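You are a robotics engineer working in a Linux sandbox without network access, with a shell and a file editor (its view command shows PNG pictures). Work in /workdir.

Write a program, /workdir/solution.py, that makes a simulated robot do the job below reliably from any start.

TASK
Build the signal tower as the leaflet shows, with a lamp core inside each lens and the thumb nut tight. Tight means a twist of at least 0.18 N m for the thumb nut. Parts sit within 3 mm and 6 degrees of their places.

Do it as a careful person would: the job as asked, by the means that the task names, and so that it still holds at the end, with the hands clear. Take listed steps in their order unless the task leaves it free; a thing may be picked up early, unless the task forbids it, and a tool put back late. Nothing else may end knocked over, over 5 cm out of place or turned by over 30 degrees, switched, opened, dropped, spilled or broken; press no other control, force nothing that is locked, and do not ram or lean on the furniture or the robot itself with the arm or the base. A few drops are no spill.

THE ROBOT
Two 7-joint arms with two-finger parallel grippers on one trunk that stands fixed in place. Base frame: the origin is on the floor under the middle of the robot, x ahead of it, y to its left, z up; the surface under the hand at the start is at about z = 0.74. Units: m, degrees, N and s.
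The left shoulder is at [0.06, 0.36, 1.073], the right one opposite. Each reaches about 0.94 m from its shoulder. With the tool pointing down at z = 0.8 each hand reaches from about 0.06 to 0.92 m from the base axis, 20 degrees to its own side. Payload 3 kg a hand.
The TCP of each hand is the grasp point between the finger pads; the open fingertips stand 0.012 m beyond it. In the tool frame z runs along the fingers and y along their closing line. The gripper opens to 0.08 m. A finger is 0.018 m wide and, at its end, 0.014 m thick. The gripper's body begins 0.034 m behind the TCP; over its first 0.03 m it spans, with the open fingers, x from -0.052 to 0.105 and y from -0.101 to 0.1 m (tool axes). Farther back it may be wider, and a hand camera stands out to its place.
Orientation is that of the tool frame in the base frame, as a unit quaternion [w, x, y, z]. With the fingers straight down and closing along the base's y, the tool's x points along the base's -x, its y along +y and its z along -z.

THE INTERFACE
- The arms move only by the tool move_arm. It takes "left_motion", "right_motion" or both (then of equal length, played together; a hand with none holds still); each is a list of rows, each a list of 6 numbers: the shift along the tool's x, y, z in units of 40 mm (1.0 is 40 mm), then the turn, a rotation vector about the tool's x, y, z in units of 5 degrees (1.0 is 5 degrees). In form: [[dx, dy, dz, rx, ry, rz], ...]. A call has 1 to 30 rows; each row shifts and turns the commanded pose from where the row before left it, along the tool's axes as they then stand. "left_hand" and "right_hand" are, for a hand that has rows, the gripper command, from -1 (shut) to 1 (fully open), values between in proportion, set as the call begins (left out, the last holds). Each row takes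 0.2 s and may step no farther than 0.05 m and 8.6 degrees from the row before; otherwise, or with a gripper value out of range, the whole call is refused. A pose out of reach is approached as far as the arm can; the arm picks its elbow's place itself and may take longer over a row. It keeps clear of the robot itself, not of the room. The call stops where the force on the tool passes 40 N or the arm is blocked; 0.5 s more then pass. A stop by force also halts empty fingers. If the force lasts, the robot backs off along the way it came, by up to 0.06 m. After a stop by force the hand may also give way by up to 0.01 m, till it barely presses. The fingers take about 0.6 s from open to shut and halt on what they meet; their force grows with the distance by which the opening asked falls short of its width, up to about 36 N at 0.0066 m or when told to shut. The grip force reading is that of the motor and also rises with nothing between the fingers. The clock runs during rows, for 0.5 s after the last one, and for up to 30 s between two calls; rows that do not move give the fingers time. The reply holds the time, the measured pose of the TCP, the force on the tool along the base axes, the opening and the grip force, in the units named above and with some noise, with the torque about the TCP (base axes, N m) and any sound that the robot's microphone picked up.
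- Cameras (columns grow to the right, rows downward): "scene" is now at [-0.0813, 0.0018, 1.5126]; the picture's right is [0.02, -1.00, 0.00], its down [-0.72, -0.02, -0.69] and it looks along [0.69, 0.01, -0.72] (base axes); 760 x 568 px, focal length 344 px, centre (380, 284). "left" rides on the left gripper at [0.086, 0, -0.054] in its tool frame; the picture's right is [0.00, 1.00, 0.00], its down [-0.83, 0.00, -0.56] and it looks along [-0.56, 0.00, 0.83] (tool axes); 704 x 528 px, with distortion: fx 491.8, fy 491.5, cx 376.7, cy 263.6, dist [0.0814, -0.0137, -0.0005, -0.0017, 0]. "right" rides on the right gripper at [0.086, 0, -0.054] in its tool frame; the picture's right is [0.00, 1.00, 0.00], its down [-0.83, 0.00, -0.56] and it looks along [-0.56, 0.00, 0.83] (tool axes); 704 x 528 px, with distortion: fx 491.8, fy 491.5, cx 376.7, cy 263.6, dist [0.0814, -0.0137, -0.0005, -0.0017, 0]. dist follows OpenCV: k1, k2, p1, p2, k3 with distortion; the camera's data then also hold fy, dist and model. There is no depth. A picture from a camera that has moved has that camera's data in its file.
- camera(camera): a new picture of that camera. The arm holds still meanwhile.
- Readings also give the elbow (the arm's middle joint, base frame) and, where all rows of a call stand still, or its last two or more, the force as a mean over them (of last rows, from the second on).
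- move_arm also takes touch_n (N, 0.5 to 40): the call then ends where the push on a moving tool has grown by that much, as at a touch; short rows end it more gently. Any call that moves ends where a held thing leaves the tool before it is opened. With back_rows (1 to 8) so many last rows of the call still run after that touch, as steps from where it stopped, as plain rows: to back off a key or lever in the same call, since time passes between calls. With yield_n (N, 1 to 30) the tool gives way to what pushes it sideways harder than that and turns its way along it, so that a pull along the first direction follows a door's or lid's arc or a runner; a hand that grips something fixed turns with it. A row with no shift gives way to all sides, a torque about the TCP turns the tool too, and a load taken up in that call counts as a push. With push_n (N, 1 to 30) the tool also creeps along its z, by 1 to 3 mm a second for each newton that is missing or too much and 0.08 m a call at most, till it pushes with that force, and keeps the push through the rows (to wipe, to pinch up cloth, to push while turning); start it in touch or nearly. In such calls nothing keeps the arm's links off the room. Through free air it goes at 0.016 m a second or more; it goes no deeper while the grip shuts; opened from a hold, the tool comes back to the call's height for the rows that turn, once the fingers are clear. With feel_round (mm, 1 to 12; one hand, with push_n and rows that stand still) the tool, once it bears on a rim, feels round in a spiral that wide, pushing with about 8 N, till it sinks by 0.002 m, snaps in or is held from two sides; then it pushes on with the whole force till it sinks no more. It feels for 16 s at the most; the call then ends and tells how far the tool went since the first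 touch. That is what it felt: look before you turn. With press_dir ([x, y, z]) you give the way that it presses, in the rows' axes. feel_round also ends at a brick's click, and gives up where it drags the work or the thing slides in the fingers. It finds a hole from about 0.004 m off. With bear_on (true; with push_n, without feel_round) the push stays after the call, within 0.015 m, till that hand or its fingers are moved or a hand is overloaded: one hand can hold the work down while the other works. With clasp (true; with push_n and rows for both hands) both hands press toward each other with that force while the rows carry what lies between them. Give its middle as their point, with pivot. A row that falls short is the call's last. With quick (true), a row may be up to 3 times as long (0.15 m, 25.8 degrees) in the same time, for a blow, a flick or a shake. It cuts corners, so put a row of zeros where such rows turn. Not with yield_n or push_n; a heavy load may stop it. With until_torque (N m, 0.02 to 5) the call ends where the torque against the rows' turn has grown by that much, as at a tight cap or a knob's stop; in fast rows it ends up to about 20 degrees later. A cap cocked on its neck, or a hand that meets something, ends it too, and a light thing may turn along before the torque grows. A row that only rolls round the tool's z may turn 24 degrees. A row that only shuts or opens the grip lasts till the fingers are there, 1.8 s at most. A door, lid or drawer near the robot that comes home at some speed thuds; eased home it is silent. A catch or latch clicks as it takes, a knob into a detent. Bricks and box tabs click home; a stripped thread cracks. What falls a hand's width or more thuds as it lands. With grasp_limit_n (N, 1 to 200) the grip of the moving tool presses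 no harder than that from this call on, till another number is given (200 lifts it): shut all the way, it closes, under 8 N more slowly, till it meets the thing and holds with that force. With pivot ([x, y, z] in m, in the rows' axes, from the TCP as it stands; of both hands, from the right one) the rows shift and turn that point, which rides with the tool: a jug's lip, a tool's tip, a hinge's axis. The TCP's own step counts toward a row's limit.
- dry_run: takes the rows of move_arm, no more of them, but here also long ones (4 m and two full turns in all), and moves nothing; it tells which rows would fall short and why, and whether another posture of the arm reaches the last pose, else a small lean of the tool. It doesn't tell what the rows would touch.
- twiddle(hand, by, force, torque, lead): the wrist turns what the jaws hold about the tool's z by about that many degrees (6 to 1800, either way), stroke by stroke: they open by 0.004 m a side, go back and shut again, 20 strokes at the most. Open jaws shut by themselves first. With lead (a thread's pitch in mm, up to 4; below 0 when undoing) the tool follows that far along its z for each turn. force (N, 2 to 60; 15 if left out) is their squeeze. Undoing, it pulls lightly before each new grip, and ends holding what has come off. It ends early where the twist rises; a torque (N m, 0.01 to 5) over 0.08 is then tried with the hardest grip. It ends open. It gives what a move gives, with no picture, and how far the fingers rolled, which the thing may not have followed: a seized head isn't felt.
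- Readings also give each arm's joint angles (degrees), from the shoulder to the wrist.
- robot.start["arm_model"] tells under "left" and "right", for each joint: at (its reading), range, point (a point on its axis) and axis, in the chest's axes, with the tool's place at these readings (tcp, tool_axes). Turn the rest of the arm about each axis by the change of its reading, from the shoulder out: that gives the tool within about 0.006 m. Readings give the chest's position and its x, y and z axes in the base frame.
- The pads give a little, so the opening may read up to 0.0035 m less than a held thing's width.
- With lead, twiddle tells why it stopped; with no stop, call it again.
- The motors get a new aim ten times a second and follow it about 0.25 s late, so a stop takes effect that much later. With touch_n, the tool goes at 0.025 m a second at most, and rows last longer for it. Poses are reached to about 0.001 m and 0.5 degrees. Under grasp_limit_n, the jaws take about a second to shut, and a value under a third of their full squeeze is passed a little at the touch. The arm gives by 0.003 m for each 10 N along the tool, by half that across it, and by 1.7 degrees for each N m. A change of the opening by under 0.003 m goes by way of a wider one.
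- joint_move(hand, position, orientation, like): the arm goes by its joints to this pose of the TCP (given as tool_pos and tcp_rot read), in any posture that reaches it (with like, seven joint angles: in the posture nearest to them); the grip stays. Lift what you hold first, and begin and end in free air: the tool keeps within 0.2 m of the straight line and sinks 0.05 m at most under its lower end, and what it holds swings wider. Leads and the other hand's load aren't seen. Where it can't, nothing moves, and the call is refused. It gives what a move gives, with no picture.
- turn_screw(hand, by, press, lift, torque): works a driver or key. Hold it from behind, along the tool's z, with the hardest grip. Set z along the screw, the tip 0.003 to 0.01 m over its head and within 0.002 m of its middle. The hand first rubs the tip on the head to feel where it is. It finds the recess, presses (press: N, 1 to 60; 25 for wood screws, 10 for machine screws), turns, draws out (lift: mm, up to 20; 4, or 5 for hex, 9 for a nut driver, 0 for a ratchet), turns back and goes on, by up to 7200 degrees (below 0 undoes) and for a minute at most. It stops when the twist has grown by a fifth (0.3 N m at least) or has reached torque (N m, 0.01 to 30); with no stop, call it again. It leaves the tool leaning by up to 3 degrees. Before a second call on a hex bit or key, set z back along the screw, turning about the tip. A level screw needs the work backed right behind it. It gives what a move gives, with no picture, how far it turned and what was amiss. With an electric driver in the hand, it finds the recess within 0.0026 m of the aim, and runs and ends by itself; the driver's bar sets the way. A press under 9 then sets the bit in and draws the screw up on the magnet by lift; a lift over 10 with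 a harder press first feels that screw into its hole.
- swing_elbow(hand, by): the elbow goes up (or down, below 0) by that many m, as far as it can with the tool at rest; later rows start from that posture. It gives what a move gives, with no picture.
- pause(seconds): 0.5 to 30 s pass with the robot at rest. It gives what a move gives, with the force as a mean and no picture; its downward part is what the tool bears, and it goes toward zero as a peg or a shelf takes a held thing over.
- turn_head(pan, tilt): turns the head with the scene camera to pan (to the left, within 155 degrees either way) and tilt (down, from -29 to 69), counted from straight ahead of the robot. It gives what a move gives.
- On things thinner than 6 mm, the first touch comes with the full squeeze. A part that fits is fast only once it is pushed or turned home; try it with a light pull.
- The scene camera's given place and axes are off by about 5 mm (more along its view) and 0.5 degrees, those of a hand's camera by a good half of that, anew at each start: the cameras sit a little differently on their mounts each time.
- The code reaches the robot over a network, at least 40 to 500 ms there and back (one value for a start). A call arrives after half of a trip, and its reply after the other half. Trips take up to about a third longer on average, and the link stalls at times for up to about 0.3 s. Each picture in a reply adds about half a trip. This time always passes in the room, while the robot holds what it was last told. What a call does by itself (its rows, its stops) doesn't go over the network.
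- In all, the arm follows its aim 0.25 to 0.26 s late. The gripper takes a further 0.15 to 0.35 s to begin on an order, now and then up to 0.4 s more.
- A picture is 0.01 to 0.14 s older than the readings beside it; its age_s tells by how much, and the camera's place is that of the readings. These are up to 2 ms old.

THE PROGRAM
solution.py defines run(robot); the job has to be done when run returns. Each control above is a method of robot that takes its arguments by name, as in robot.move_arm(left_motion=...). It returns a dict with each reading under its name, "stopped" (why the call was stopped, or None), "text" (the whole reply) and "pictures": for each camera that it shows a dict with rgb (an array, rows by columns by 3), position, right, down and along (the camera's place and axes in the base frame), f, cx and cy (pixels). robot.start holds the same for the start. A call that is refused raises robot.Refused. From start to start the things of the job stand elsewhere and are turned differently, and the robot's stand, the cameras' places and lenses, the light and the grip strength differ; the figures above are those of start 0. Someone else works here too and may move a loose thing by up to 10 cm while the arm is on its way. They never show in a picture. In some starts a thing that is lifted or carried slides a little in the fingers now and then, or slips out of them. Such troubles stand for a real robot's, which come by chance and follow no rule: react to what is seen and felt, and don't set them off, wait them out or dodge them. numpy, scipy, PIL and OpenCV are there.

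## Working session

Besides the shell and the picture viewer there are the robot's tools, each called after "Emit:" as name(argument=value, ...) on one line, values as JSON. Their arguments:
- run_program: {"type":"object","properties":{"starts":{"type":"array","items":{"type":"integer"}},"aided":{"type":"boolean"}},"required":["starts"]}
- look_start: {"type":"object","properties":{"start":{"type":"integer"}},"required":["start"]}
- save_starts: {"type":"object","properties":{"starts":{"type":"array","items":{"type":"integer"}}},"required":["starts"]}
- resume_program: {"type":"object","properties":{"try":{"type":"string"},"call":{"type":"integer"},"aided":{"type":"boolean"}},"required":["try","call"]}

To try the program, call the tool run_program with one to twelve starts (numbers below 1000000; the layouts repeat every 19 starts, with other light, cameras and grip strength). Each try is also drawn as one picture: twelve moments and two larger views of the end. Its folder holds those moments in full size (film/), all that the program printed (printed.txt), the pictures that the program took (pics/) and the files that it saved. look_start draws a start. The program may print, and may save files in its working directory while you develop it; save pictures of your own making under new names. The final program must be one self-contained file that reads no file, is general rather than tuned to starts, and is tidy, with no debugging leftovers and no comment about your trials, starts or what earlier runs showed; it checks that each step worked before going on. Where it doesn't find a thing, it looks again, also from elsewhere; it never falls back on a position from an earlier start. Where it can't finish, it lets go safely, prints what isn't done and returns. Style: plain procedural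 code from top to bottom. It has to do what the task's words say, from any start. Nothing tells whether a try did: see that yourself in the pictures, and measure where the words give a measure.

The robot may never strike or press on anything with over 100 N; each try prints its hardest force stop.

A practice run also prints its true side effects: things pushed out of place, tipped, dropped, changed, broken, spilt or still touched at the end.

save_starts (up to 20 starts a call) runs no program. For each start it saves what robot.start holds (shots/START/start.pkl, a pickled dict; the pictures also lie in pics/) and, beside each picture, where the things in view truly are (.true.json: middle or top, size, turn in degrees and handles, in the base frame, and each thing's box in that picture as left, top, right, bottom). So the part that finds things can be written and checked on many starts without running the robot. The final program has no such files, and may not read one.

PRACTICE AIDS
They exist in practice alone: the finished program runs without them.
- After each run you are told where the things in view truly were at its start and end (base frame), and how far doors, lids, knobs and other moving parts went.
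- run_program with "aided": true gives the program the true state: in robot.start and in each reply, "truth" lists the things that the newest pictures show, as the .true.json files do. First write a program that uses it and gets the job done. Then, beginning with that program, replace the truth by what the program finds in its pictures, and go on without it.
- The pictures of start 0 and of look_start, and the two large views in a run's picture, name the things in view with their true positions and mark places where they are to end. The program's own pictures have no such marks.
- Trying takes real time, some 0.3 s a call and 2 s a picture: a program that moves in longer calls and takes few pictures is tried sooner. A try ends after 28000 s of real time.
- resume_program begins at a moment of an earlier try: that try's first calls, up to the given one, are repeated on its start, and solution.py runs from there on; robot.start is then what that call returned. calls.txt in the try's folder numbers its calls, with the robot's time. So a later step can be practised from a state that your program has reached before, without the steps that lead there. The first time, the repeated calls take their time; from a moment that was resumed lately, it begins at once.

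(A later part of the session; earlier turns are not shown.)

```bash
cd /workdir; ls -R runs/002_start0; cat runs/002_start0/calls.txt; head -c 5000 runs/002_start0/printed.txt | tail -c 2500
```

```text
runs/002_start0:
calls.txt
film
film.png
pics
printed.txt
solution.py

runs/002_start0/film:
00_0s.png
01_7s.png
02_7s.png
03_13s.png
04_18s.png
05_18s.png
06_25s.png
07_25s.png
08_32s.png
09_34s.png
10_34s.png
11_35s.png

runs/002_start0/pics:
000_left.json
000_left.png
000_right.json
000_right.png
000_scene.json
000_scene.png
003_right.json
003_right.png
006_right.json
006_right.png
008_right.json
008_right.png
012_right.json
012_right.png
014_right.json
014_right.png
018_right.json
018_right.png
021_right.json
021_right.png
025_right.json
025_right.png
027_right.json
027_right.png
030_right.json
030_right.png
032_scene.json
032_scene.png
1 1.6 s move_arm
2 4.1 s move_arm
3 4.5 s camera
4 6.7 s move_arm
5 7.0 s camera
6 8.5 s move_arm
7 8.9 s camera
8 10.4 s move_arm
9 12.3 s move_arm
10 12.7 s camera
11 14.6 s move_arm
12 14.9 s camera
13 16.6 s move_arm
14 18.3 s move_arm
15 18.7 s camera
16 20.5 s move_arm
17 22.2 s move_arm
18 22.6 s camera
19 24.5 s move_arm
20 26.1 s move_arm
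21 26.5 s camera
22 28.9 s move_arm
23 29.2 s camera
24 31.3 s move_arm
25 31.7 s camera
26 34.0 s move_arm
27 34.4 s camera
 1.0, 0.0]
left_contact_force: [0.5, -0.8, -0.2]
left_torque: [0.02, -0.03, 0.03]
left_finger_gap: 0.0801
left_grasp_force: 0.0
left_joint angles: [-4.6, -20.4, -3.3, 132.5, -1.3, 67.9, -7.2]
left_elbow: [0.0281, 0.3619, 1.3978]
right_tool_pos: [0.5996, 0.0735, 1.0596]
right_tcp_rot: [0.215, 0.002, 0.977, -0.002]
right_contact_force: [0.8, 0.1, 0.0]
right_torque: [-0.02, 0.01, 0.04]
right_finger_gap: 0.0801
right_grasp_force: 0.0
right_joint angles: [23.0, 18.4, 20.6, 102.4, -32.6, 45.9, 61.9]
right_elbow: [0.213, -0.2668, 1.348]
right joints allow a turn about the tool's z of: [60.0, -280.0]
chest position: [-0.0003, -0.0003, 1.0731]
chest axes: [[1.0, 0.0, 0.0001], [0.0, 1.0, 0.0002], [-0.0001, -0.0002, 1.0]]
head pan, tilt: [1.2, 46.3]
taken
go right [0.72 0.17 1.05] err [-2.4  0.8  0.8] [0.26 0.18 0.41] t 6.7 None [33.9, 54.3, 17.4, 45.8, -33.5, 64.8, 51.8]
go right [0.72 0.17 1.  ] err [-0.2  1.7  1.9] [-0.09 -0.54 -0.14] t 8.5 None [33.9, 55.7, 15.8, 50.2, -34.8, 59.2, 54.9]
go right [0.72 0.17 1.05] err [ 3.4 -1.5 -0.2] [-0.11  0.18 -0.02] t 10.4 None [34.8, 56.4, 16.2, 42.0, -32.8, 66.2, 51.0]
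go right [ 0.72 -0.02  1.05] err [-0.9 -0.6 -2.5] [ 0.09 -0.07  0.14] t 12.3 None [12.5, 26.4, 19.3, 93.7, -30.4, 42.3, 47.5]
go right [ 0.72 -0.02  0.93] err [-0.1  0.8  3.5] [-0.11  0.04 -0.02] t 14.6 None [16.0, 35.1, 13.9, 96.3, -37.4, 31.7, 55.0]
go right [ 0.72 -0.02  1.05] err [-0.4  0.3 -0.5] [-0.09  0.04 -0.14] t 16.6 None [13.7, 26.4, 18.0, 93.1, -29.5, 42.9, 47.1]
go right [0.62 0.07 1.02] err [ 1.   3.  -0.5] [ 0.11 -0.23  0.34] t 18.3 None [17.1, 34.1, 27.2, 81.3, -16.0, 68.2, 45.9]
go right [0.5  0.07 1.02] err [ 0.6 -1.7  0.2] [ 0.34  0.23 -0.23] t 20.5 None [15.2, 16.2, 31.3, 107.7, -9.4, 58.6, 50.5]
go right [0.5  0.07 0.92] err [-1.6 -0.2  1.1] [-0.34  0.18 -0.07] t 22.2 None [27.9, 19.0, 18.3, 121.9, -49.4, 31.2, 85.6]
go right [ 0.516 -0.022  0.92 ] err [ 1.1 -0.4 -1.5] [0.34 0.23 0.23] t 24.5 None [8.0, 17.3, 28.8, 122.8, -11.7, 42.4, 44.1]
go right [ 0.516 -0.022  0.8  ] err [-0.3  1.1  2. ] [-0.11 -0.34  0.  ] t 26.1 None [12.8, 31.8, 22.5, 122.0, -24.2, 30.2, 53.4]
go right [ 0.567 -0.239  0.82 ] err [-4.5  1.8 -0.9] [ 0.   -0.11 -0.23] t 28.9 None [-9.5, 22.9, 21.3, 133.1, -18.5, 26.5, 27.1]
go right [ 0.72 -0.12  0.82] err [ 3.4 -5.  -0.2] [-0.23  0.23 -0.23] t 31.3 None [3.3, 47.8, 19.8, 87.9, -19.9, 48.0, 30.7]
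go right [ 0.6 -0.2  1. ] err [-0.9 -1.9 -1.3] [ 0.11 -0.23  0.34] t 34.0 None [-9.9, 7.7, 26.9, 121.1, -4.3, 51.9, 19.0]
```

View /workdir/runs/002_start0/film.png

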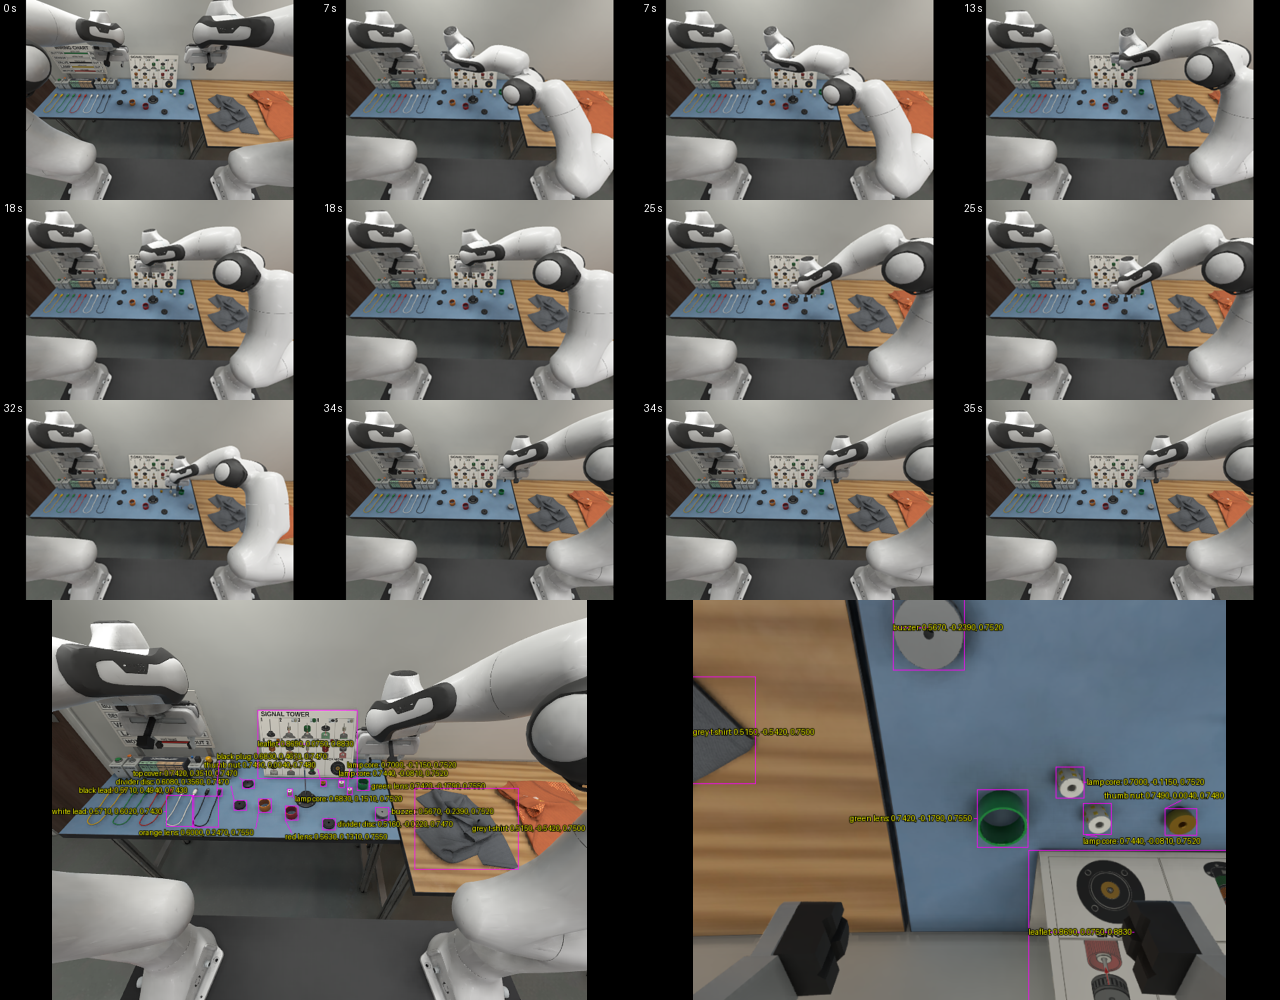

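```bash
cd /workdir; cat > dev/mos.py <<'EOF'
import sys,cv2,numpy as np
# mos.py out cols scale rot files...
out,cols,sc,rot=sys.argv[1],int(sys.argv[2]),float(sys.argv[3]),int(sys.argv[4])
ims=[]
for f in sys.argv[5:]:
    im=cv2.imread(f)
    if rot and 'scene' not in f: im=im[::-1,::-1].copy()
    im=cv2.resize(im,(int(704*sc),int(528*sc)),interpolation=cv2.INTER_AREA if sc<1 else cv2.INTER_CUBIC)
    cv2.putText(im,f.split('/')[-1][:-4],(5,15),0,0.5,(0,255,255),1)
    ims.append(im)
while len(ims)%cols: ims.append(ims[0]*0)
cv2.imwrite(out,np.vstack([np.hstack(ims[i:i+cols]) for i in range(0,len(ims),cols)]))
EOF
P=runs/002_start0/pics; python3 dev/mos.py /tmp/a.png 2 1 1 $P/003_right.png $P/006_right.png $P/008_right.png $P/012_right.png $P/014_right.png $P/018_right.png;  python3 dev/mos.py /tmp/b.png 2 1 1 $P/021_right.png $P/025_right.png $P/027_right.png $P/030_right.png
```

```text
(no output)
```

View /tmp/a.png

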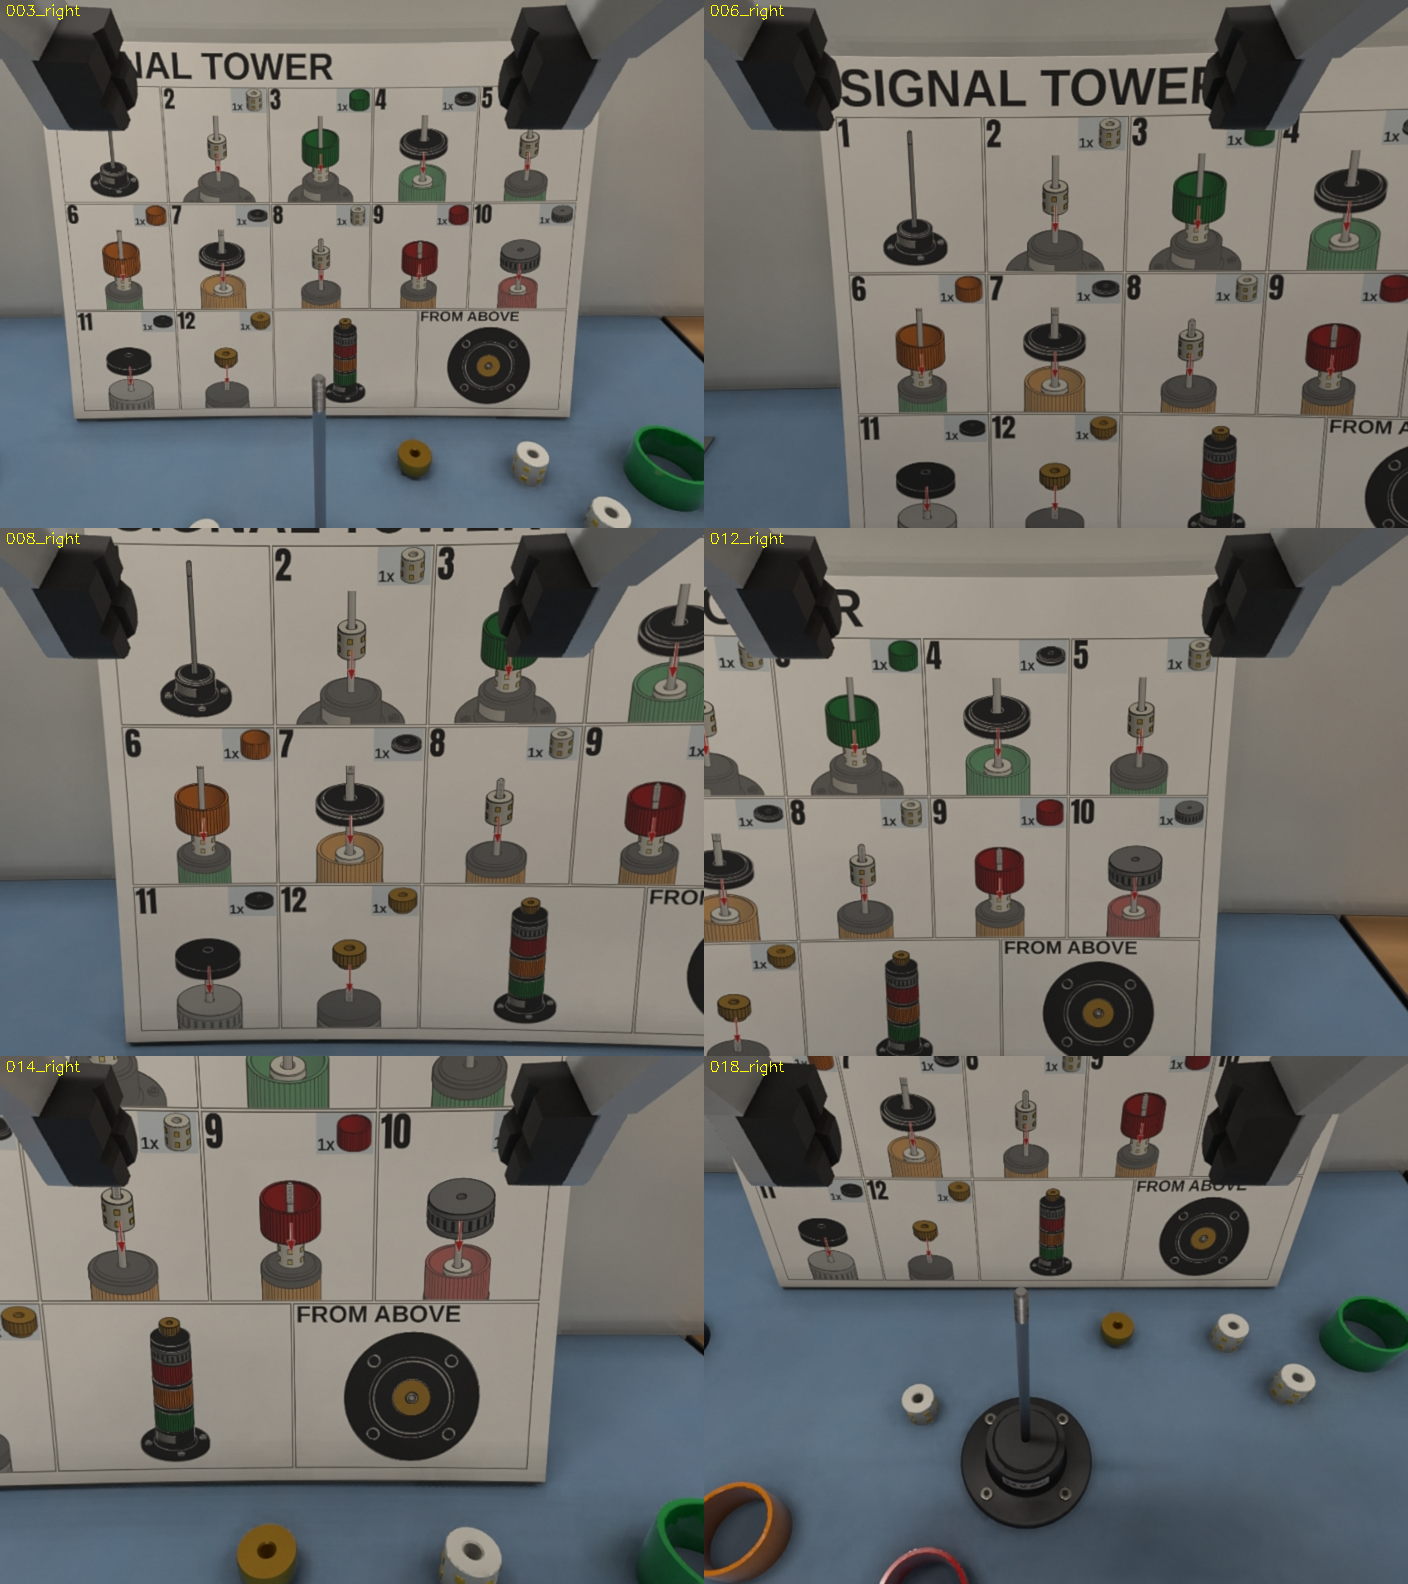

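View /tmp/b.png

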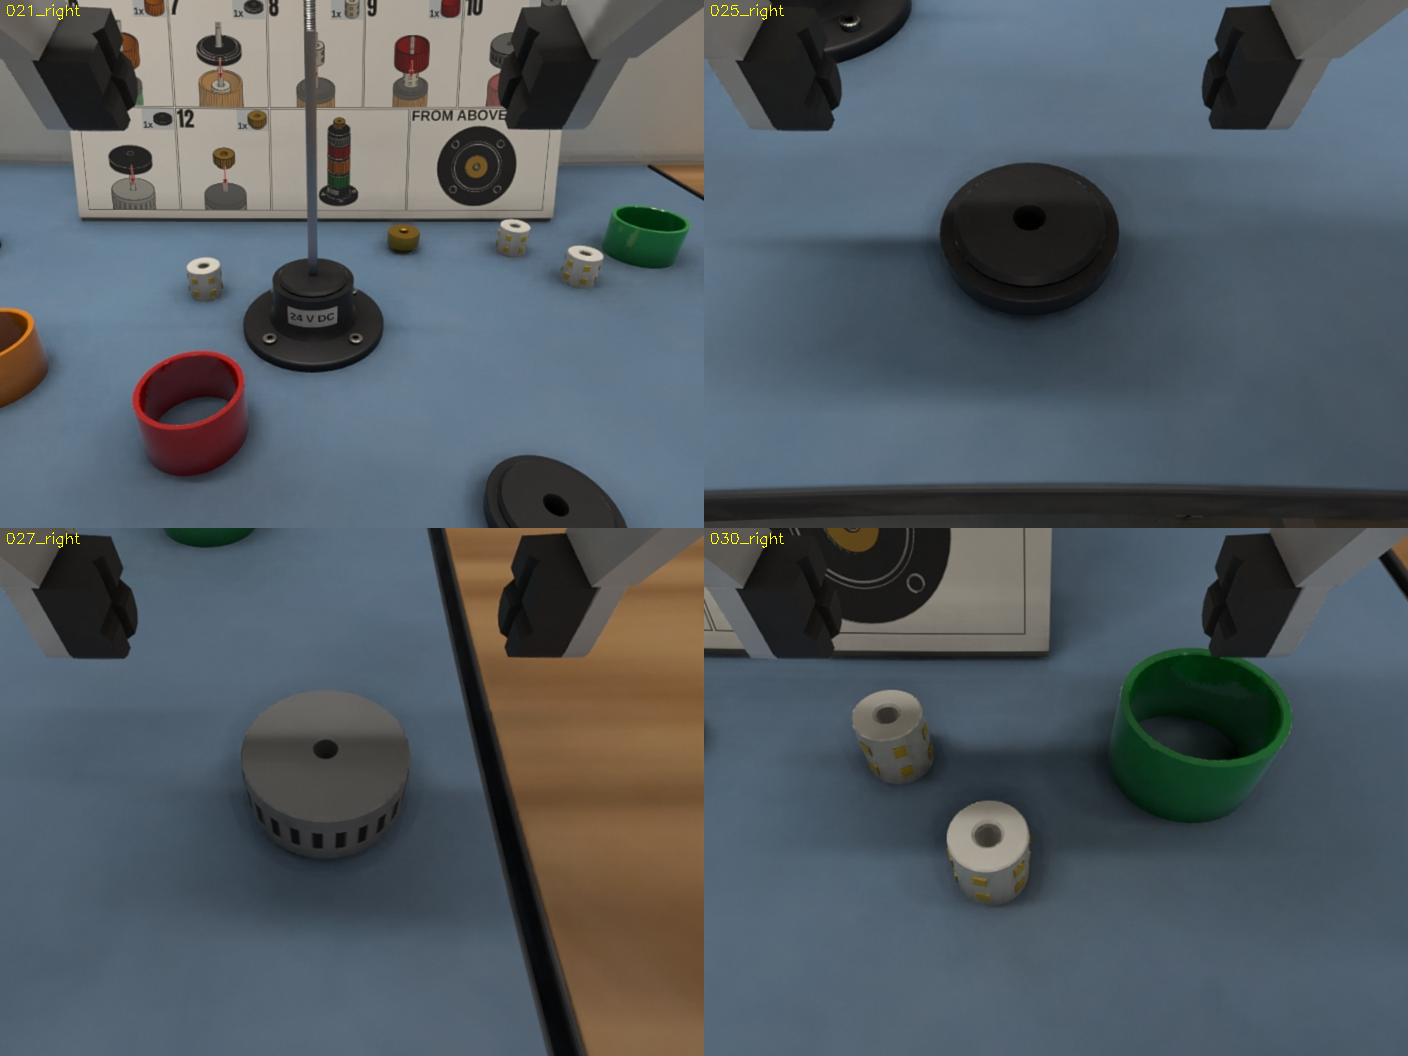

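```bash
cd /workdir; cat > dev/base.py <<'EOF'
import math, json, pickle
import numpy as np, cv2
from scipy.spatial.transform import Rotation as Rot

DOWN = np.array([[-1.,0,0],[0,1,0],[0,0,-1]])
S = {'cmd':{}}
def quat_R(q): return Rot.from_quat([q[1],q[2],q[3],q[0]]).as_matrix()
def Rz(a): return Rot.from_euler('z',a,degrees=True).as_matrix()
def Ry(a): return Rot.from_euler('y',a,degrees=True).as_matrix()
def Rx(a): return Rot.from_euler('x',a,degrees=True).as_matrix()
def note(r):
    S['last']=r
    return r
def pose(h):
    r=S['last']; return np.array(r[h+'_tool_pos']), quat_R(r[h+'_tcp_rot'])
def rows_to(p0,R0,p1,R1,step=0.045,ang=8.0,nmin=1):
    rv=Rot.from_matrix(R0.T@R1).as_rotvec()
    n=max(nmin,int(math.ceil(np.linalg.norm(p1-p0)/step)),int(math.ceil(np.degrees(np.linalg.norm(rv))/ang)))
    rows=[]
    for i in range(n):
        R=R0@Rot.from_rotvec(rv*i/n).as_matrix()
        rows.append([*(R.T@(p1-p0)/n/0.04),*(np.degrees(rv)/n/5)])
    return [[float(x) for x in r] for r in rows]
def rep(h,p,R,tag):
    r=S['last'];p1,R1=pose(h)
    print(tag,h,np.round(p,4),'err',np.round((p1-p)*1000,1),np.round(np.degrees(Rot.from_matrix(R1@R.T).as_rotvec()),2),'t',r['time'],r[h+'_joint angles'],r[h+'_contact_force'],r[h+'_finger_gap'])
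def go(robot,h,p,R,grip=None,step=0.045,still=0,**kw):
    p0,R0=S['cmd'].get(h) or pose(h)
    p=np.array(p,float)
    rows=rows_to(p0,R0,p,R,step)+[[0.]*6]*still
    S['cmd'][h]=(p,R)
    while rows:
        a={h+'_motion':rows[:30]}; rows=rows[30:]
        if grip is not None: a[h+'_hand']=grip
        r=note(robot.move_arm(**a,**kw))
        if r['stopped']:
            print('stopped',r['stopped']); S['cmd'][h]=None; break
    rep(h,p,R,'go')
    return r
def wait(robot,h,s=0.5):
    note(robot.pause(seconds=s)); rep(h,*(S['cmd'].get(h) or pose(h)),'  wait')
EOF
cat dev/base.py > solution.py; cat >> solution.py <<'EOF'
def run(robot):
    note(robot.start)
    log=[]
    def shot(c):
        r=note(robot.camera(camera=c)); log.append({k:v for k,v in r.items()}); 
    go(robot,'right',[0.5,-0.3,1.12],DOWN)
    rod=np.array([0.655,0.072,0.98])
    for yaw in (0,-45,-90,-135,-180):
        R=Rz(yaw)@DOWN
        go(robot,'left',rod,R)
        wait(robot,'left');wait(robot,'left');wait(robot,'left',2)
        shot('left')
    R=Rz(-90)@DOWN
    go(robot,'left',rod,R)
    for d in ([0.001,0,0],[0.002,0,0],[0.003,0,0],[0.002,0,0],[0.001,0,0],[0,0,0],[0,0.0005,0],[0,0.001,0],[0,0.0015,0],[0,0,0]):
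        go(robot,'left',rod+d,R); wait(robot,'left')
    go(robot,'left',rod+[0,0.2,0],R)
    R=Rz(-90)@Ry(-35)@DOWN
    go(robot,'left',[0.655,0.17,0.96],R);wait(robot,'left');shot('left')
    go(robot,'left',[0.655,0.15,0.88],R);wait(robot,'left');shot('left')
    go(robot,'left',[0.655,0.2,1.0],R)
    # look at the right gripper
    go(robot,'left',[0.55,0.15,1.05],Rz(-90)@Ry(-55)@DOWN)
    go(robot,'right',[0.55,-0.1,1.0],DOWN); wait(robot,'left'); shot('left')
    go(robot,'right',[0.55,-0.1,1.0],Rz(90)@DOWN); wait(robot,'left'); shot('left')
    shot('scene')
    pickle.dump(log,open('log.pkl','wb'))
EOF
```

```text
(no output)
```

Emit:
run_program(starts=[0])

```text
start 0: the program ran to its end; ended at 94 s after 63 calls; force stops 0; side effects: none; picture: runs/003_start0/film.png
truly, at the start (base frame, m): lamp core middle [0.744, -0.081, 0.752], turned -97.0 degrees; green lens middle [0.742, -0.179, 0.755], turned -166.0 degrees; divider disc middle [0.516, -0.022, 0.747], turned 69.0 degrees; lamp core middle [0.683, 0.151, 0.752], turned -84.0 degrees; orange lens middle [0.6, 0.247, 0.755], turned 71.0 degrees; divider disc middle [0.608, 0.356, 0.747], turned 28.0 degrees; lamp core middle [0.7, -0.115, 0.752], turned 169.0 degrees; red lens middle [0.563, 0.131, 0.755], turned -158.0 degrees; buzzer middle [0.567, -0.239, 0.752], turned -88.0 degrees; top cover middle [0.742, 0.351, 0.747], turned -153.0 degrees; thumb nut middle [0.749, 0.004, 0.748], turned 0.0 degrees; black plug middle [0.683, 0.467, 0.747], turned -90.0 degrees; black lead middle [0.571, 0.494, 0.743]; black plug middle [0.683, 0.521, 0.747], turned -90.0 degrees; leaflet middle [0.869, 0.075, 0.883], turned -90.0 degrees
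truly, at the end (base frame, m): lamp core middle [0.744, -0.081, 0.752], turned -97.0 degrees; green lens middle [0.742, -0.179, 0.755], turned -166.0 degrees; divider disc middle [0.516, -0.022, 0.747], turned 69.0 degrees; lamp core middle [0.683, 0.151, 0.752], turned -84.0 degrees; orange lens middle [0.6, 0.247, 0.755], turned 71.0 degrees; divider disc middle [0.608, 0.356, 0.747], turned 28.0 degrees; lamp core middle [0.7, -0.115, 0.752], turned 169.0 degrees; red lens middle [0.563, 0.131, 0.755], turned -158.0 degrees; buzzer middle [0.567, -0.239, 0.752], turned -88.0 degrees; top cover middle [0.742, 0.351, 0.747], turned -153.0 degrees; thumb nut middle [0.749, 0.004, 0.748], turned 0.0 degrees; leaflet middle [0.869, 0.075, 0.883], turned -90.0 degrees
801
go left [0.655 0.073 0.98 ] err [0.5 0.1 0. ] [ 0.   -0.16 -0.16] t 65.0 [4.5, 26.5, 24.5, 98.3, -12.6, 57.9, -56.8] [1.4, -0.2, -0.2] 0.0801
  wait left [0.655 0.073 0.98 ] err [0.4 0.1 0.1] [ 0.   -0.16 -0.16] t 66.4 [4.5, 26.5, 24.5, 98.3, -12.6, 57.9, -56.8] [1.0, -0.2, -0.3] 0.0801
go left [0.655  0.0735 0.98  ] err [ 0.4 -0.4  0.1] [ 0.   -0.16 -0.16] t 67.5 [4.5, 26.5, 24.5, 98.3, -12.6, 57.9, -56.8] [-0.6, -0.3, 0.2] 0.0801
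  wait left [0.655  0.0735 0.98  ] err [ 0.4 -0.5  0.1] [ 0.   -0.16 -0.16] t 68.9 [4.5, 26.5, 24.5, 98.3, -12.6, 57.9, -56.8] [0.4, 0.4, 0.5] 0.0801
go left [0.655 0.072 0.98 ] err [-0.7 -0.1  0. ] [ 0.   -0.16 -0.16] t 70.0 [4.6, 26.4, 24.5, 98.4, -12.6, 57.9, -56.6] [0.4, 0.0, -0.4] 0.0801
  wait left [0.655 0.072 0.98 ] err [-0.6  0.   0. ] [ 0.   -0.16 -0.16] t 71.3 [4.6, 26.4, 24.5, 98.4, -12.6, 57.9, -56.6] [-0.2, -0.4, 0.4] 0.0801
go left [0.655 0.272 0.98 ] err [ 0.8  1.2 -2.4] [-0.24 -0.08 -0.32] t 73.2 [-11.2, 15.8, 20.5, 113.3, -6.8, 51.9, -77.5] [0.2, 0.0, -0.4] 0.0801
go left [0.655 0.17  0.96 ] err [ 0.4  1.1 -1.8] [ 0.26 -0.12 -0.39] t 75.1 [-22.6, 23.1, 36.0, 114.5, 30.7, 44.0, -101.8] [-0.2, -0.5, 0.4] 0.0801
  wait left [0.655 0.17  0.96 ] err [ 0.2  1.  -1.9] [ 0.2  -0.17 -0.28] t 76.5 [-22.6, 23.1, 36.1, 114.5, 30.8, 44.0, -101.9] [0.7, 0.5, 0.1] 0.0801
go left [0.655 0.15  0.88 ] err [-0.4  3.  -1.3] [ 0.2  -0.17 -0.28] t 78.5 [-19.0, 32.7, 34.8, 114.6, 29.5, 34.6, -104.1] [-0.4, -0.5, 0.0] 0.0801
  wait left [0.655 0.15  0.88 ] err [-0.4  3.  -1.1] [ 0.2  -0.17 -0.28] t 79.9 [-19.0, 32.7, 34.8, 114.6, 29.5, 34.6, -104.1] [0.4, -0.8, 0.4] 0.0801
go left [0.655 0.2   1.   ] err [ 0.1  3.6 -0.3] [ 0.36 -0.17 -0.28] t 82.0 [-26.7, 18.0, 36.3, 114.0, 31.4, 50.7, -102.6] [0.1, 0.9, 0.5] 0.0801
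go left [0.55 0.15 1.05] err [-2.5  3.  -0.5] [-0.02 -0.15 -0.11] t 83.6 [-34.0, -2.6, 42.3, 132.2, 67.5, 63.6, -122.3] [0.4, -0.5, 0.6] 0.0801
go right [ 0.55 -0.1   1.  ] err [1.4 0.6 0.5] [-0.23  0.11  0.  ] t 85.7 [13.7, 6.3, 14.5, 121.8, -2.1, 52.3, 29.5] [0.1, -1.7, 0.3] 0.0801
  wait left [0.55 0.15 1.05] err [-2.2  2.7 -0.8] [-0.02 -0.   -0.18] t 87.1 [-33.9, -2.4, 42.3, 132.1, 67.4, 63.6, -122.2] [-0.3, -0.7, 0.3] 0.0801
go right [ 0.55 -0.1   1.  ] err [-0.3 -1.1 -0.6] [-0.08  0.08  0.08] t 91.0 [9.4, 6.1, 18.8, 122.4, -2.5, 52.0, -60.4] [-0.2, -0.3, 0.0] 0.0801
  wait left [0.55 0.15 1.05] err [-2.2  2.8 -0.8] [-0.02 -0.   -0.18] t 92.4 [-33.9, -2.4, 42.2, 132.1, 67.4, 63.7, -122.2] [-0.1, -0.4, 0.3] 0.0801
```

```bash
cd /workdir; P=runs/003_start0; cut -c1-175 $P/printed.txt | head -42; ls $P $P/pics | grep -v json | tr '\n' ' '; python3 dev/mos.py /tmp/a.png 2 1 1 $(ls $P/pics/*.png | tail -n 5) $(ls $P/pics/*.png | sed -n 4p)
```

```text
go right [ 0.5  -0.3   1.12] err [0.2 0.5 4.4] [0.23 0.   0.11] t 1.4 [5.3, -20.1, 2.2, 132.0, 1.0, 68.0, 6.9] [-0.1, 0.4, 0.4] 0.0801
go left [0.655 0.072 0.98 ] err [-1.9 -0.4 -3.6] [0.23 0.11 0.11] t 3.6 [15.5, 25.0, 11.9, 98.8, -6.1, 57.0, 29.9] [0.4, -0.1, -0.3] 0.0801
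  wait left [0.655 0.072 0.98 ] err [-1.9 -0.7 -3.3] [0.   0.   0.11] t 4.9 [15.5, 24.9, 12.0, 99.0, -6.0, 56.8, 29.7] [0.0, -0.2, 0.1] 0.0801
  wait left [0.655 0.072 0.98 ] err [-1.9 -0.7 -3.3] [0.   0.   0.11] t 6.3 [15.5, 24.9, 12.0, 99.0, -6.0, 56.8, 29.7] [-0.2, -0.1, -0.4] 0.0801
  wait left [0.655 0.072 0.98 ] err [-1.9 -0.7 -3.3] [0.   0.   0.11] t 9.2 [15.5, 24.9, 12.0, 99.0, -6.0, 56.8, 29.7] [-0.1, 0.1, -0.7] 0.0801
go left [0.655 0.072 0.98 ] err [-0.2 -0.4 -1.2] [ 0.11 -0.04 -0.28] t 11.8 [9.8, 25.6, 18.5, 98.5, -9.5, 57.4, -13.5] [0.0, -0.4, 0.1] 0.0801
  wait left [0.655 0.072 0.98 ] err [-0.3 -0.5 -1. ] [ 0.11 -0.04 -0.03] t 13.2 [9.8, 25.6, 18.5, 98.5, -9.5, 57.4, -13.3] [-0.1, -0.5, -0.1] 0.0801
  wait left [0.655 0.072 0.98 ] err [-0.3 -0.5 -1. ] [ 0.11 -0.04 -0.03] t 14.7 [9.8, 25.6, 18.5, 98.5, -9.5, 57.4, -13.3] [0.2, -0.4, -0.5] 0.0801
  wait left [0.655 0.072 0.98 ] err [-0.3 -0.5 -1. ] [ 0.11 -0.04 -0.03] t 17.6 [9.8, 25.6, 18.5, 98.5, -9.5, 57.4, -13.3] [0.6, 0.4, 0.6] 0.0801
go left [0.655 0.072 0.98 ] err [-0.1  0.4 -0.3] [ 0.24  0.08 -0.4 ] t 20.2 [4.1, 26.8, 25.1, 98.0, -13.1, 58.4, -56.5] [-0.4, -0.9, -0.3] 0.0801
  wait left [0.655 0.072 0.98 ] err [-0.6  0.  -0.1] [ 0.24  0.08 -0.16] t 21.6 [4.1, 26.7, 25.1, 98.1, -13.1, 58.3, -56.2] [-0.2, -0.4, 0.6] 0.0801
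  wait left [0.655 0.072 0.98 ] err [-0.6  0.  -0.1] [ 0.24  0.08 -0.16] t 23.0 [4.1, 26.7, 25.1, 98.1, -13.1, 58.3, -56.2] [-1.1, 0.3, 0.5] 0.0801
  wait left [0.655 0.072 0.98 ] err [-0.6  0.  -0.1] [ 0.24  0.08 -0.16] t 25.9 [4.1, 26.7, 25.1, 98.1, -13.1, 58.3, -56.2] [0.3, 0.1, -0.1] 0.0801
go left [0.655 0.072 0.98 ] err [-0.2  0.4 -1.2] [ 0.    0.   -0.23] t 28.6 [-1.8, 28.1, 32.1, 98.2, -17.1, 58.6, -98.9] [0.2, -1.2, 0.3] 0.0801
  wait left [0.655 0.072 0.98 ] err [-0.2  0.4 -1.1] [0.   0.   0.13] t 29.9 [-1.8, 28.1, 32.1, 98.2, -17.0, 58.6, -98.7] [1.0, -0.5, 0.5] 0.0801
  wait left [0.655 0.072 0.98 ] err [-0.2  0.4 -1.1] [0.   0.   0.13] t 31.5 [-1.8, 28.1, 32.1, 98.2, -17.0, 58.6, -98.7] [0.2, 0.5, -0.2] 0.0801
  wait left [0.655 0.072 0.98 ] err [-0.2  0.4 -1.1] [0.   0.   0.13] t 34.4 [-1.8, 28.1, 32.1, 98.2, -17.0, 58.6, -98.7] [0.3, 0.0, 0.4] 0.0801
go left [0.655 0.072 0.98 ] err [-0.3 -0.4 -0.7] [ 0.11  0.   -0.34] t 37.2 [-7.6, 30.3, 39.3, 97.8, -21.7, 59.8, -141.3] [0.0, 0.1, -0.2] 0.0801
  wait left [0.655 0.072 0.98 ] err [-0.2 -0.3 -0.5] [ 0.11  0.   -0.23] t 38.6 [-7.6, 30.2, 39.3, 97.8, -21.7, 59.8, -141.2] [-0.5, -0.3, -1.0] 0.0801
  wait left [0.655 0.072 0.98 ] err [-0.2 -0.3 -0.5] [ 0.11  0.   -0.23] t 40.0 [-7.6, 30.2, 39.3, 97.8, -21.7, 59.8, -141.2] [0.5, 0.6, 0.0] 0.0801
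  wait left [0.655 0.072 0.98 ] err [-0.2 -0.2 -0.5] [ 0.11  0.   -0.23] t 42.9 [-7.6, 30.2, 39.3, 97.8, -21.7, 59.8, -141.2] [0.5, -1.0, -0.7] 0.0801
go left [0.655 0.072 0.98 ] err [-0.5  0.  -0.2] [ 0.   -0.16 -0.  ] t 46.7 [4.6, 26.4, 24.4, 98.4, -12.6, 57.8, -56.4] [-0.2, -0.1, 0.3] 0.0801
go left [0.656 0.072 0.98 ] err [-0.4 -0.1 -0.1] [ 0.    0.   -0.16] t 47.8 [4.6, 26.6, 24.5, 98.1, -12.7, 58.0, -56.7] [-0.5, -0.3, -0.3] 0.0801
  wait left [0.656 0.072 0.98 ] err [-0.4 -0.1  0. ] [ 0.   -0.16 -0.16] t 49.2 [4.6, 26.6, 24.5, 98.1, -12.7, 58.0, -56.7] [0.1, 0.1, 0.5] 0.0801
go left [0.657 0.072 0.98 ] err [-0.2  0.  -0.3] [ 0.    0.   -0.16] t 50.2 [4.7, 26.8, 24.4, 97.9, -12.7, 58.1, -56.7] [-0.5, -0.4, -0.3] 0.0801
  wait left [0.657 0.072 0.98 ] err [-0.3  0.  -0.1] [ 0.   -0.16 -0.16] t 51.6 [4.7, 26.7, 24.4, 97.9, -12.7, 58.0, -56.7] [0.2, -0.5, -0.4] 0.0801
go left [0.658 0.072 0.98 ] err [-0.3  0.2 -0.2] [ 0.    0.   -0.16] t 52.7 [4.7, 26.9, 24.4, 97.6, -12.7, 58.2, -56.7] [0.7, -0.7, -0.2] 0.0801
  wait left [0.658 0.072 0.98 ] err [-0.3  0.2  0. ] [ 0.   -0.16 -0.16] t 54.1 [4.7, 26.9, 24.4, 97.7, -12.7, 58.1, -56.7] [0.1, -0.4, 0.9] 0.0801
go left [0.657 0.072 0.98 ] err [ 0.7  0.2 -0.1] [ 0.   -0.16 -0.16] t 55.2 [4.7, 26.9, 24.4, 97.7, -12.7, 58.1, -56.7] [-0.5, 0.1, 1.1] 0.0801
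  wait left [0.657 0.072 0.98 ] err [ 0.7  0.2 -0.1] [ 0.   -0.16 -0.16] t 56.6 [4.7, 26.9, 24.4, 97.7, -12.7, 58.1, -56.7] [-0.7, 0.2, 0.5] 0.0801
go left [0.656 0.072 0.98 ] err [0.7 0.1 0.1] [ 0.   -0.16 -0.16] t 57.6 [4.7, 26.7, 24.4, 97.9, -12.7, 58.0, -56.7] [0.5, 0.3, -0.3] 0.0801
  wait left [0.656 0.072 0.98 ] err [ 0.8  0.1 -0.1] [ 0.   -0.16 -0.16] t 59.0 [4.7, 26.7, 24.4, 97.9, -12.7, 58.0, -56.7] [0.4, -1.3, -1.2] 0.0801
go left [0.655 0.072 0.98 ] err [-0.5  0.  -0.2] [ 0.   -0.16 -0.16] t 60.1 [4.6, 26.4, 24.5, 98.4, -12.6, 57.8, -56.6] [0.3, -0.5, -0.1] 0.0801
  wait left [0.655 0.072 0.98 ] err [-0.7 -0.1 -0.1] [ 0.   -0.16 -0.16] t 61.5 [4.6, 26.4, 24.5, 98.4, -12.6, 57.9, -56.6] [0.2, -0.1, 0.1] 0.0801
go left [0.655  0.0725 0.98  ] err [-0.5 -0.6  1.1] [ 0.   -0.16 -0.16] t 62.6 [4.6, 26.3, 24.5, 98.4, -12.6, 58.0, -56.7] [0.3, -0.7, -1.2] 0.0801
  wait left [0.655  0.0725 0.98  ] err [-0.5 -0.6  1. ] [ 0.   -0.16 -0.16] t 64.0 [4.6, 26.3, 24.5, 98.4, -12.6, 58.0, -56.7] [0.3, 0.5, 0.0] 0.0801
go left [0.655 0.073 0.98 ] err [0.5 0.1 0. ] [ 0.   -0.16 -0.16] t 65.0 [4.5, 26.5, 24.5, 98.3, -12.6, 57.9, -56.8] [1.4, -0.2, -0.2] 0.0801
  wait left [0.655 0.073 0.98 ] err [0.4 0.1 0.1] [ 0.   -0.16 -0.16] t 66.4 [4.5, 26.5, 24.5, 98.3, -12.6, 57.9, -56.8] [1.0, -0.2, -0.3] 0.0801
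go left [0.655  0.0735 0.98  ] err [ 0.4 -0.4  0.1] [ 0.   -0.16 -0.16] t 67.5 [4.5, 26.5, 24.5, 98.3, -12.6, 57.9, -56.8] [-0.6, -0.3, 0.2] 0.0801
  wait left [0.655  0.0735 0.98  ] err [ 0.4 -0.5  0.1] [ 0.   -0.16 -0.16] t 68.9 [4.5, 26.5, 24.5, 98.3, -12.6, 57.9, -56.8] [0.4, 0.4, 0.5] 0.0801
go left [0.655 0.072 0.98 ] err [-0.7 -0.1  0. ] [ 0.   -0.16 -0.16] t 70.0 [4.6, 26.4, 24.5, 98.4, -12.6, 57.9, -56.6] [0.4, 0.0, -0.4] 0.0801
  wait left [0.655 0.072 0.98 ] err [-0.6  0.   0. ] [ 0.   -0.16 -0.16] t 71.3 [4.6, 26.4, 24.5, 98.4, -12.6, 57.9, -56.6] [-0.2, -0.4, 0.4] 0.0801
runs/003_start0: calls.txt film film.png log.pkl pics printed.txt solution.py  runs/003_start0/pics: 000_left.png 000_right.png 000_scene.png 007_left.png 014_left.png 020_left.png 027_left.png 033_left.png 063_left.png 067_left.png 073_left.png 077_left.png 078_scene.png 
```

View /tmp/a.png

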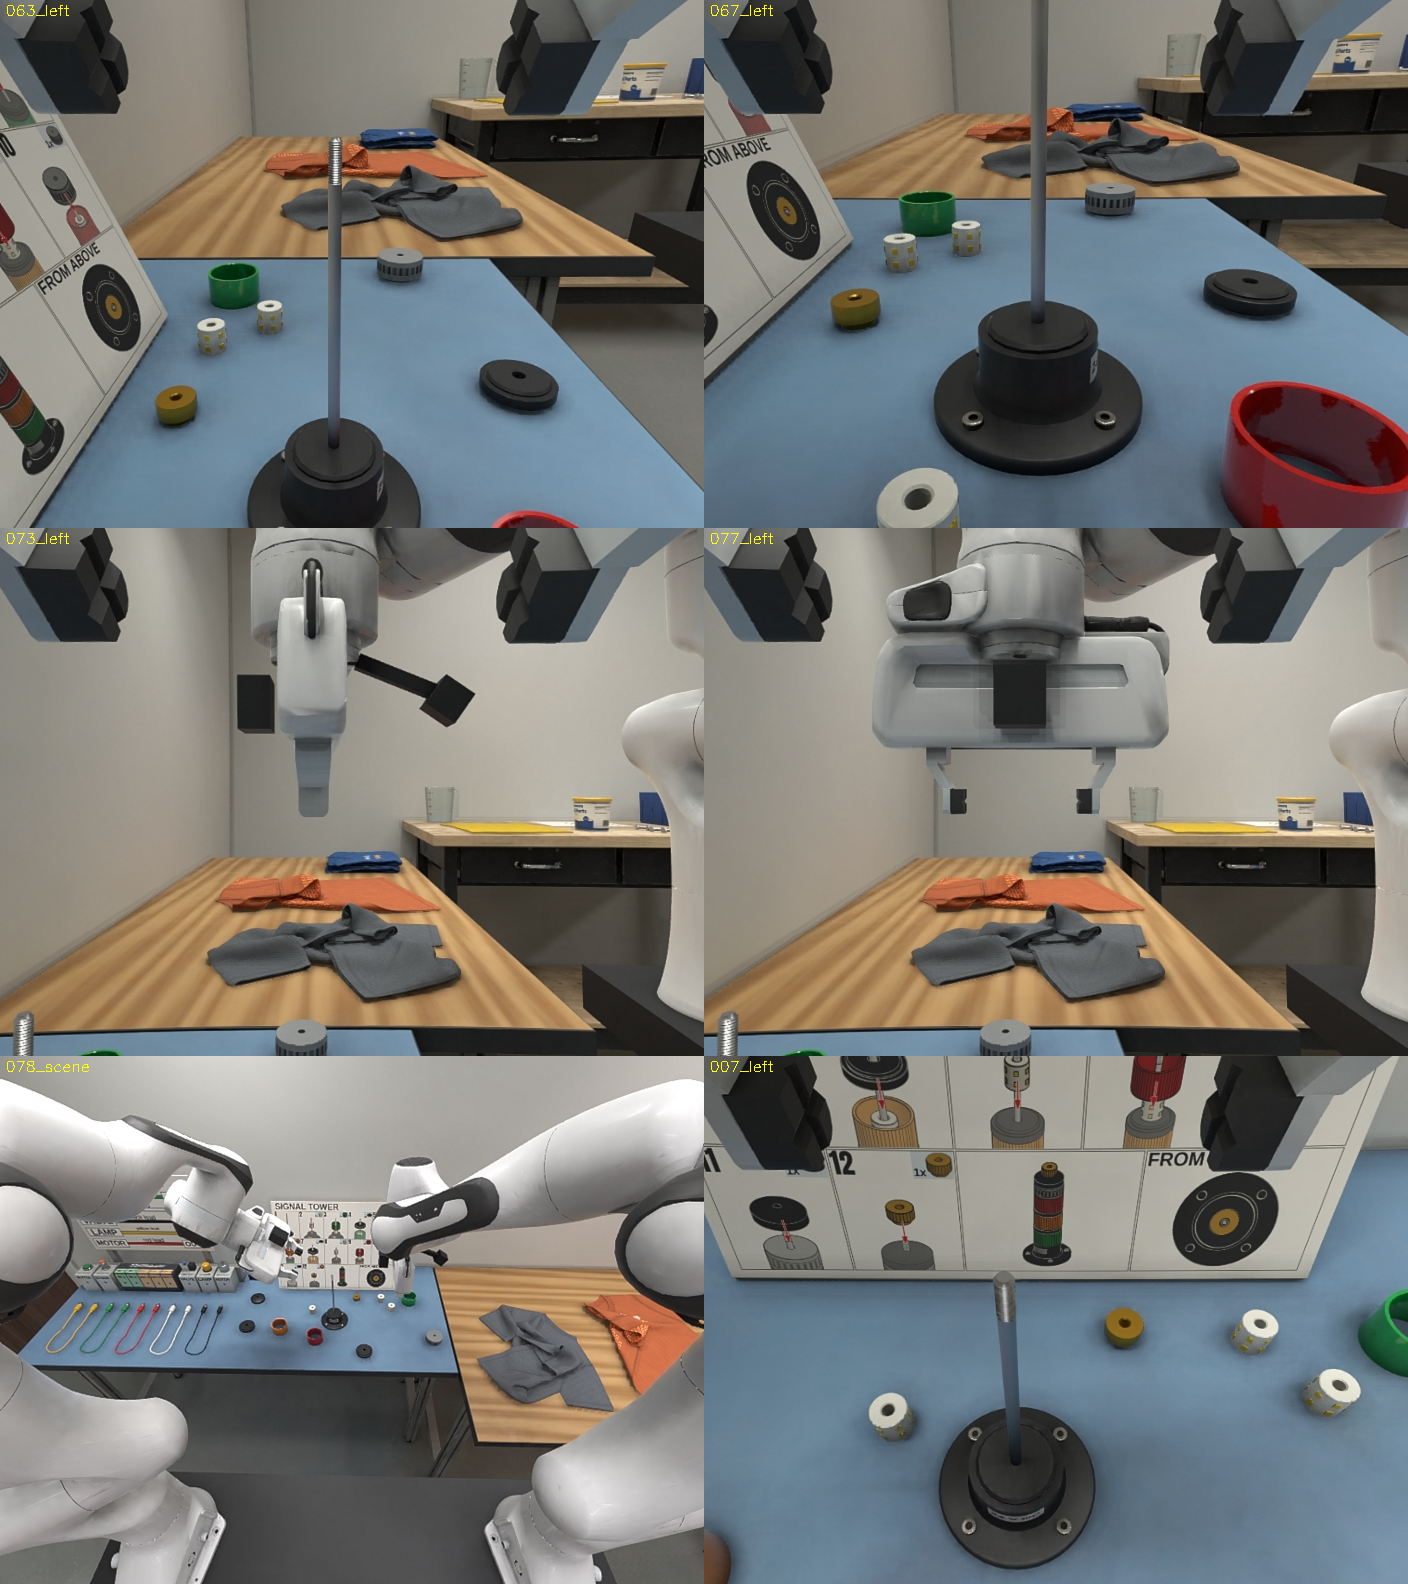

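```bash
cd /workdir; cat > dev/cam.py <<'EOF'
import json, numpy as np, cv2, pickle
def load(path):
    c=json.load(open(path[:-4]+'.json'))
    for k in ('position','right','down','along','dist'):
        if k in c: c[k]=np.array(c[k],float)
    c['rgb']=cv2.imread(path)[:,:,::-1].copy()
    return c
def axes(c): return np.array([c['right'],c['down'],c['along']]).T
def project(c,P):
    q=(np.asarray(P,float)-c['position'])@axes(c)
    x,y=q[...,0]/q[...,2],q[...,1]/q[...,2]
    k1,k2,p1,p2,k3=c.get('dist',np.zeros(5))
    r2=x*x+y*y; g=1+r2*(k1+r2*(k2+r2*k3))
    return np.stack([c['f']*(x*g+2*p1*x*y+p2*(r2+2*x*x))+c['cx'],c.get('fy',c['f'])*(y*g+p1*(r2+2*y*y)+2*p2*x*y)+c['cy']],-1)
def ray(c,uv):
    K=np.array([[c['f'],0,c['cx']],[0,c.get('fy',c['f']),c['cy']],[0,0,1.]])
    uv=np.asarray(uv,float)
    n=cv2.undistortPoints(uv.reshape(-1,1,2),K,np.array(c.get('dist',np.zeros(5)))).reshape(-1,2)
    d=np.c_[n,np.ones(len(n))]@axes(c).T
    return (d/np.linalg.norm(d,axis=1)[:,None]).reshape(*uv.shape[:-1],3)
def onz(c,uv,z):
    d=ray(c,uv); return c['position']+d*((z-c['position'][2])/d[...,2])[...,None]
def tri(cs,uvs):
    A=np.zeros((3,3));b=np.zeros(3)
    for c,uv in zip(cs,uvs):
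        d=ray(c,uv);M=np.eye(3)-np.outer(d,d);A+=M;b+=M@c['position']
    return np.linalg.solve(A,b)
def sideview(c,xy,r0,r1,z0,z1,res=0.0001):
    """picture of the vertical plane through xy that faces the camera"""
    v=np.array(xy)-c['position'][:2]; v/=np.linalg.norm(v); s=np.array([v[1],-v[0],0])
    rr,zz=np.meshgrid(np.arange(r0,r1,res),np.arange(z1,z0,-res))
    P=np.array([*xy,0])+rr[...,None]*s+zz[...,None]*np.array([0,0,1])
    uv=project(c,P).astype(np.float32)
    return cv2.remap(c['rgb'],uv[...,0],uv[...,1],cv2.INTER_CUBIC)
def topview(c,xy,r,z,res=0.0001):
    yy,xx=np.meshgrid(np.arange(r,-r,-res),np.arange(r,-r,-res))
    P=np.stack([xx+xy[0],yy+xy[1],xx*0+z],-1)
    uv=project(c,P).astype(np.float32)
    return cv2.remap(c['rgb'],uv[...,0],uv[...,1],cv2.INTER_CUBIC)
EOF
python3 - <<'EOF'
import sys; sys.path.insert(0,'dev')
from cam import *
P='runs/003_start0/pics/'
a=load(P+'007_left.png'); b=load(P+'063_left.png'); c=load(P+'067_left.png')
f=lambda x,y:(703-x,527-y)
print(tri([a,b],[f(1004-704,1279-1056),f(335,139)]))
print(tri([a,b,c],[f(1015-704,1462-1056),f(334,443),f(1037-704,319)]))
ims=[]
for n in ['007','020','033','063','067']:
    k=load(P+n+'_left.png')
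    im=sideview(k,(0.654,0.0735),-0.05,0.05,0.70,0.96,0.00025)
    for z in np.arange(0.70,0.96,0.01):
        y=int((0.96-z)/0.00025); cv2.line(im,(0,y),(15,y),(255,255,0)); cv2.putText(im,'%.2f'%z,(16,y+4),0,0.35,(255,255,0))
    ims.append(im)
cv2.imwrite('/tmp/a.png',np.hstack(ims)[:,:,::-1])
EOF
```

```text
[0.65054027 0.07772307 0.92967316]
[0.65049846 0.07776813 0.78324442]
```

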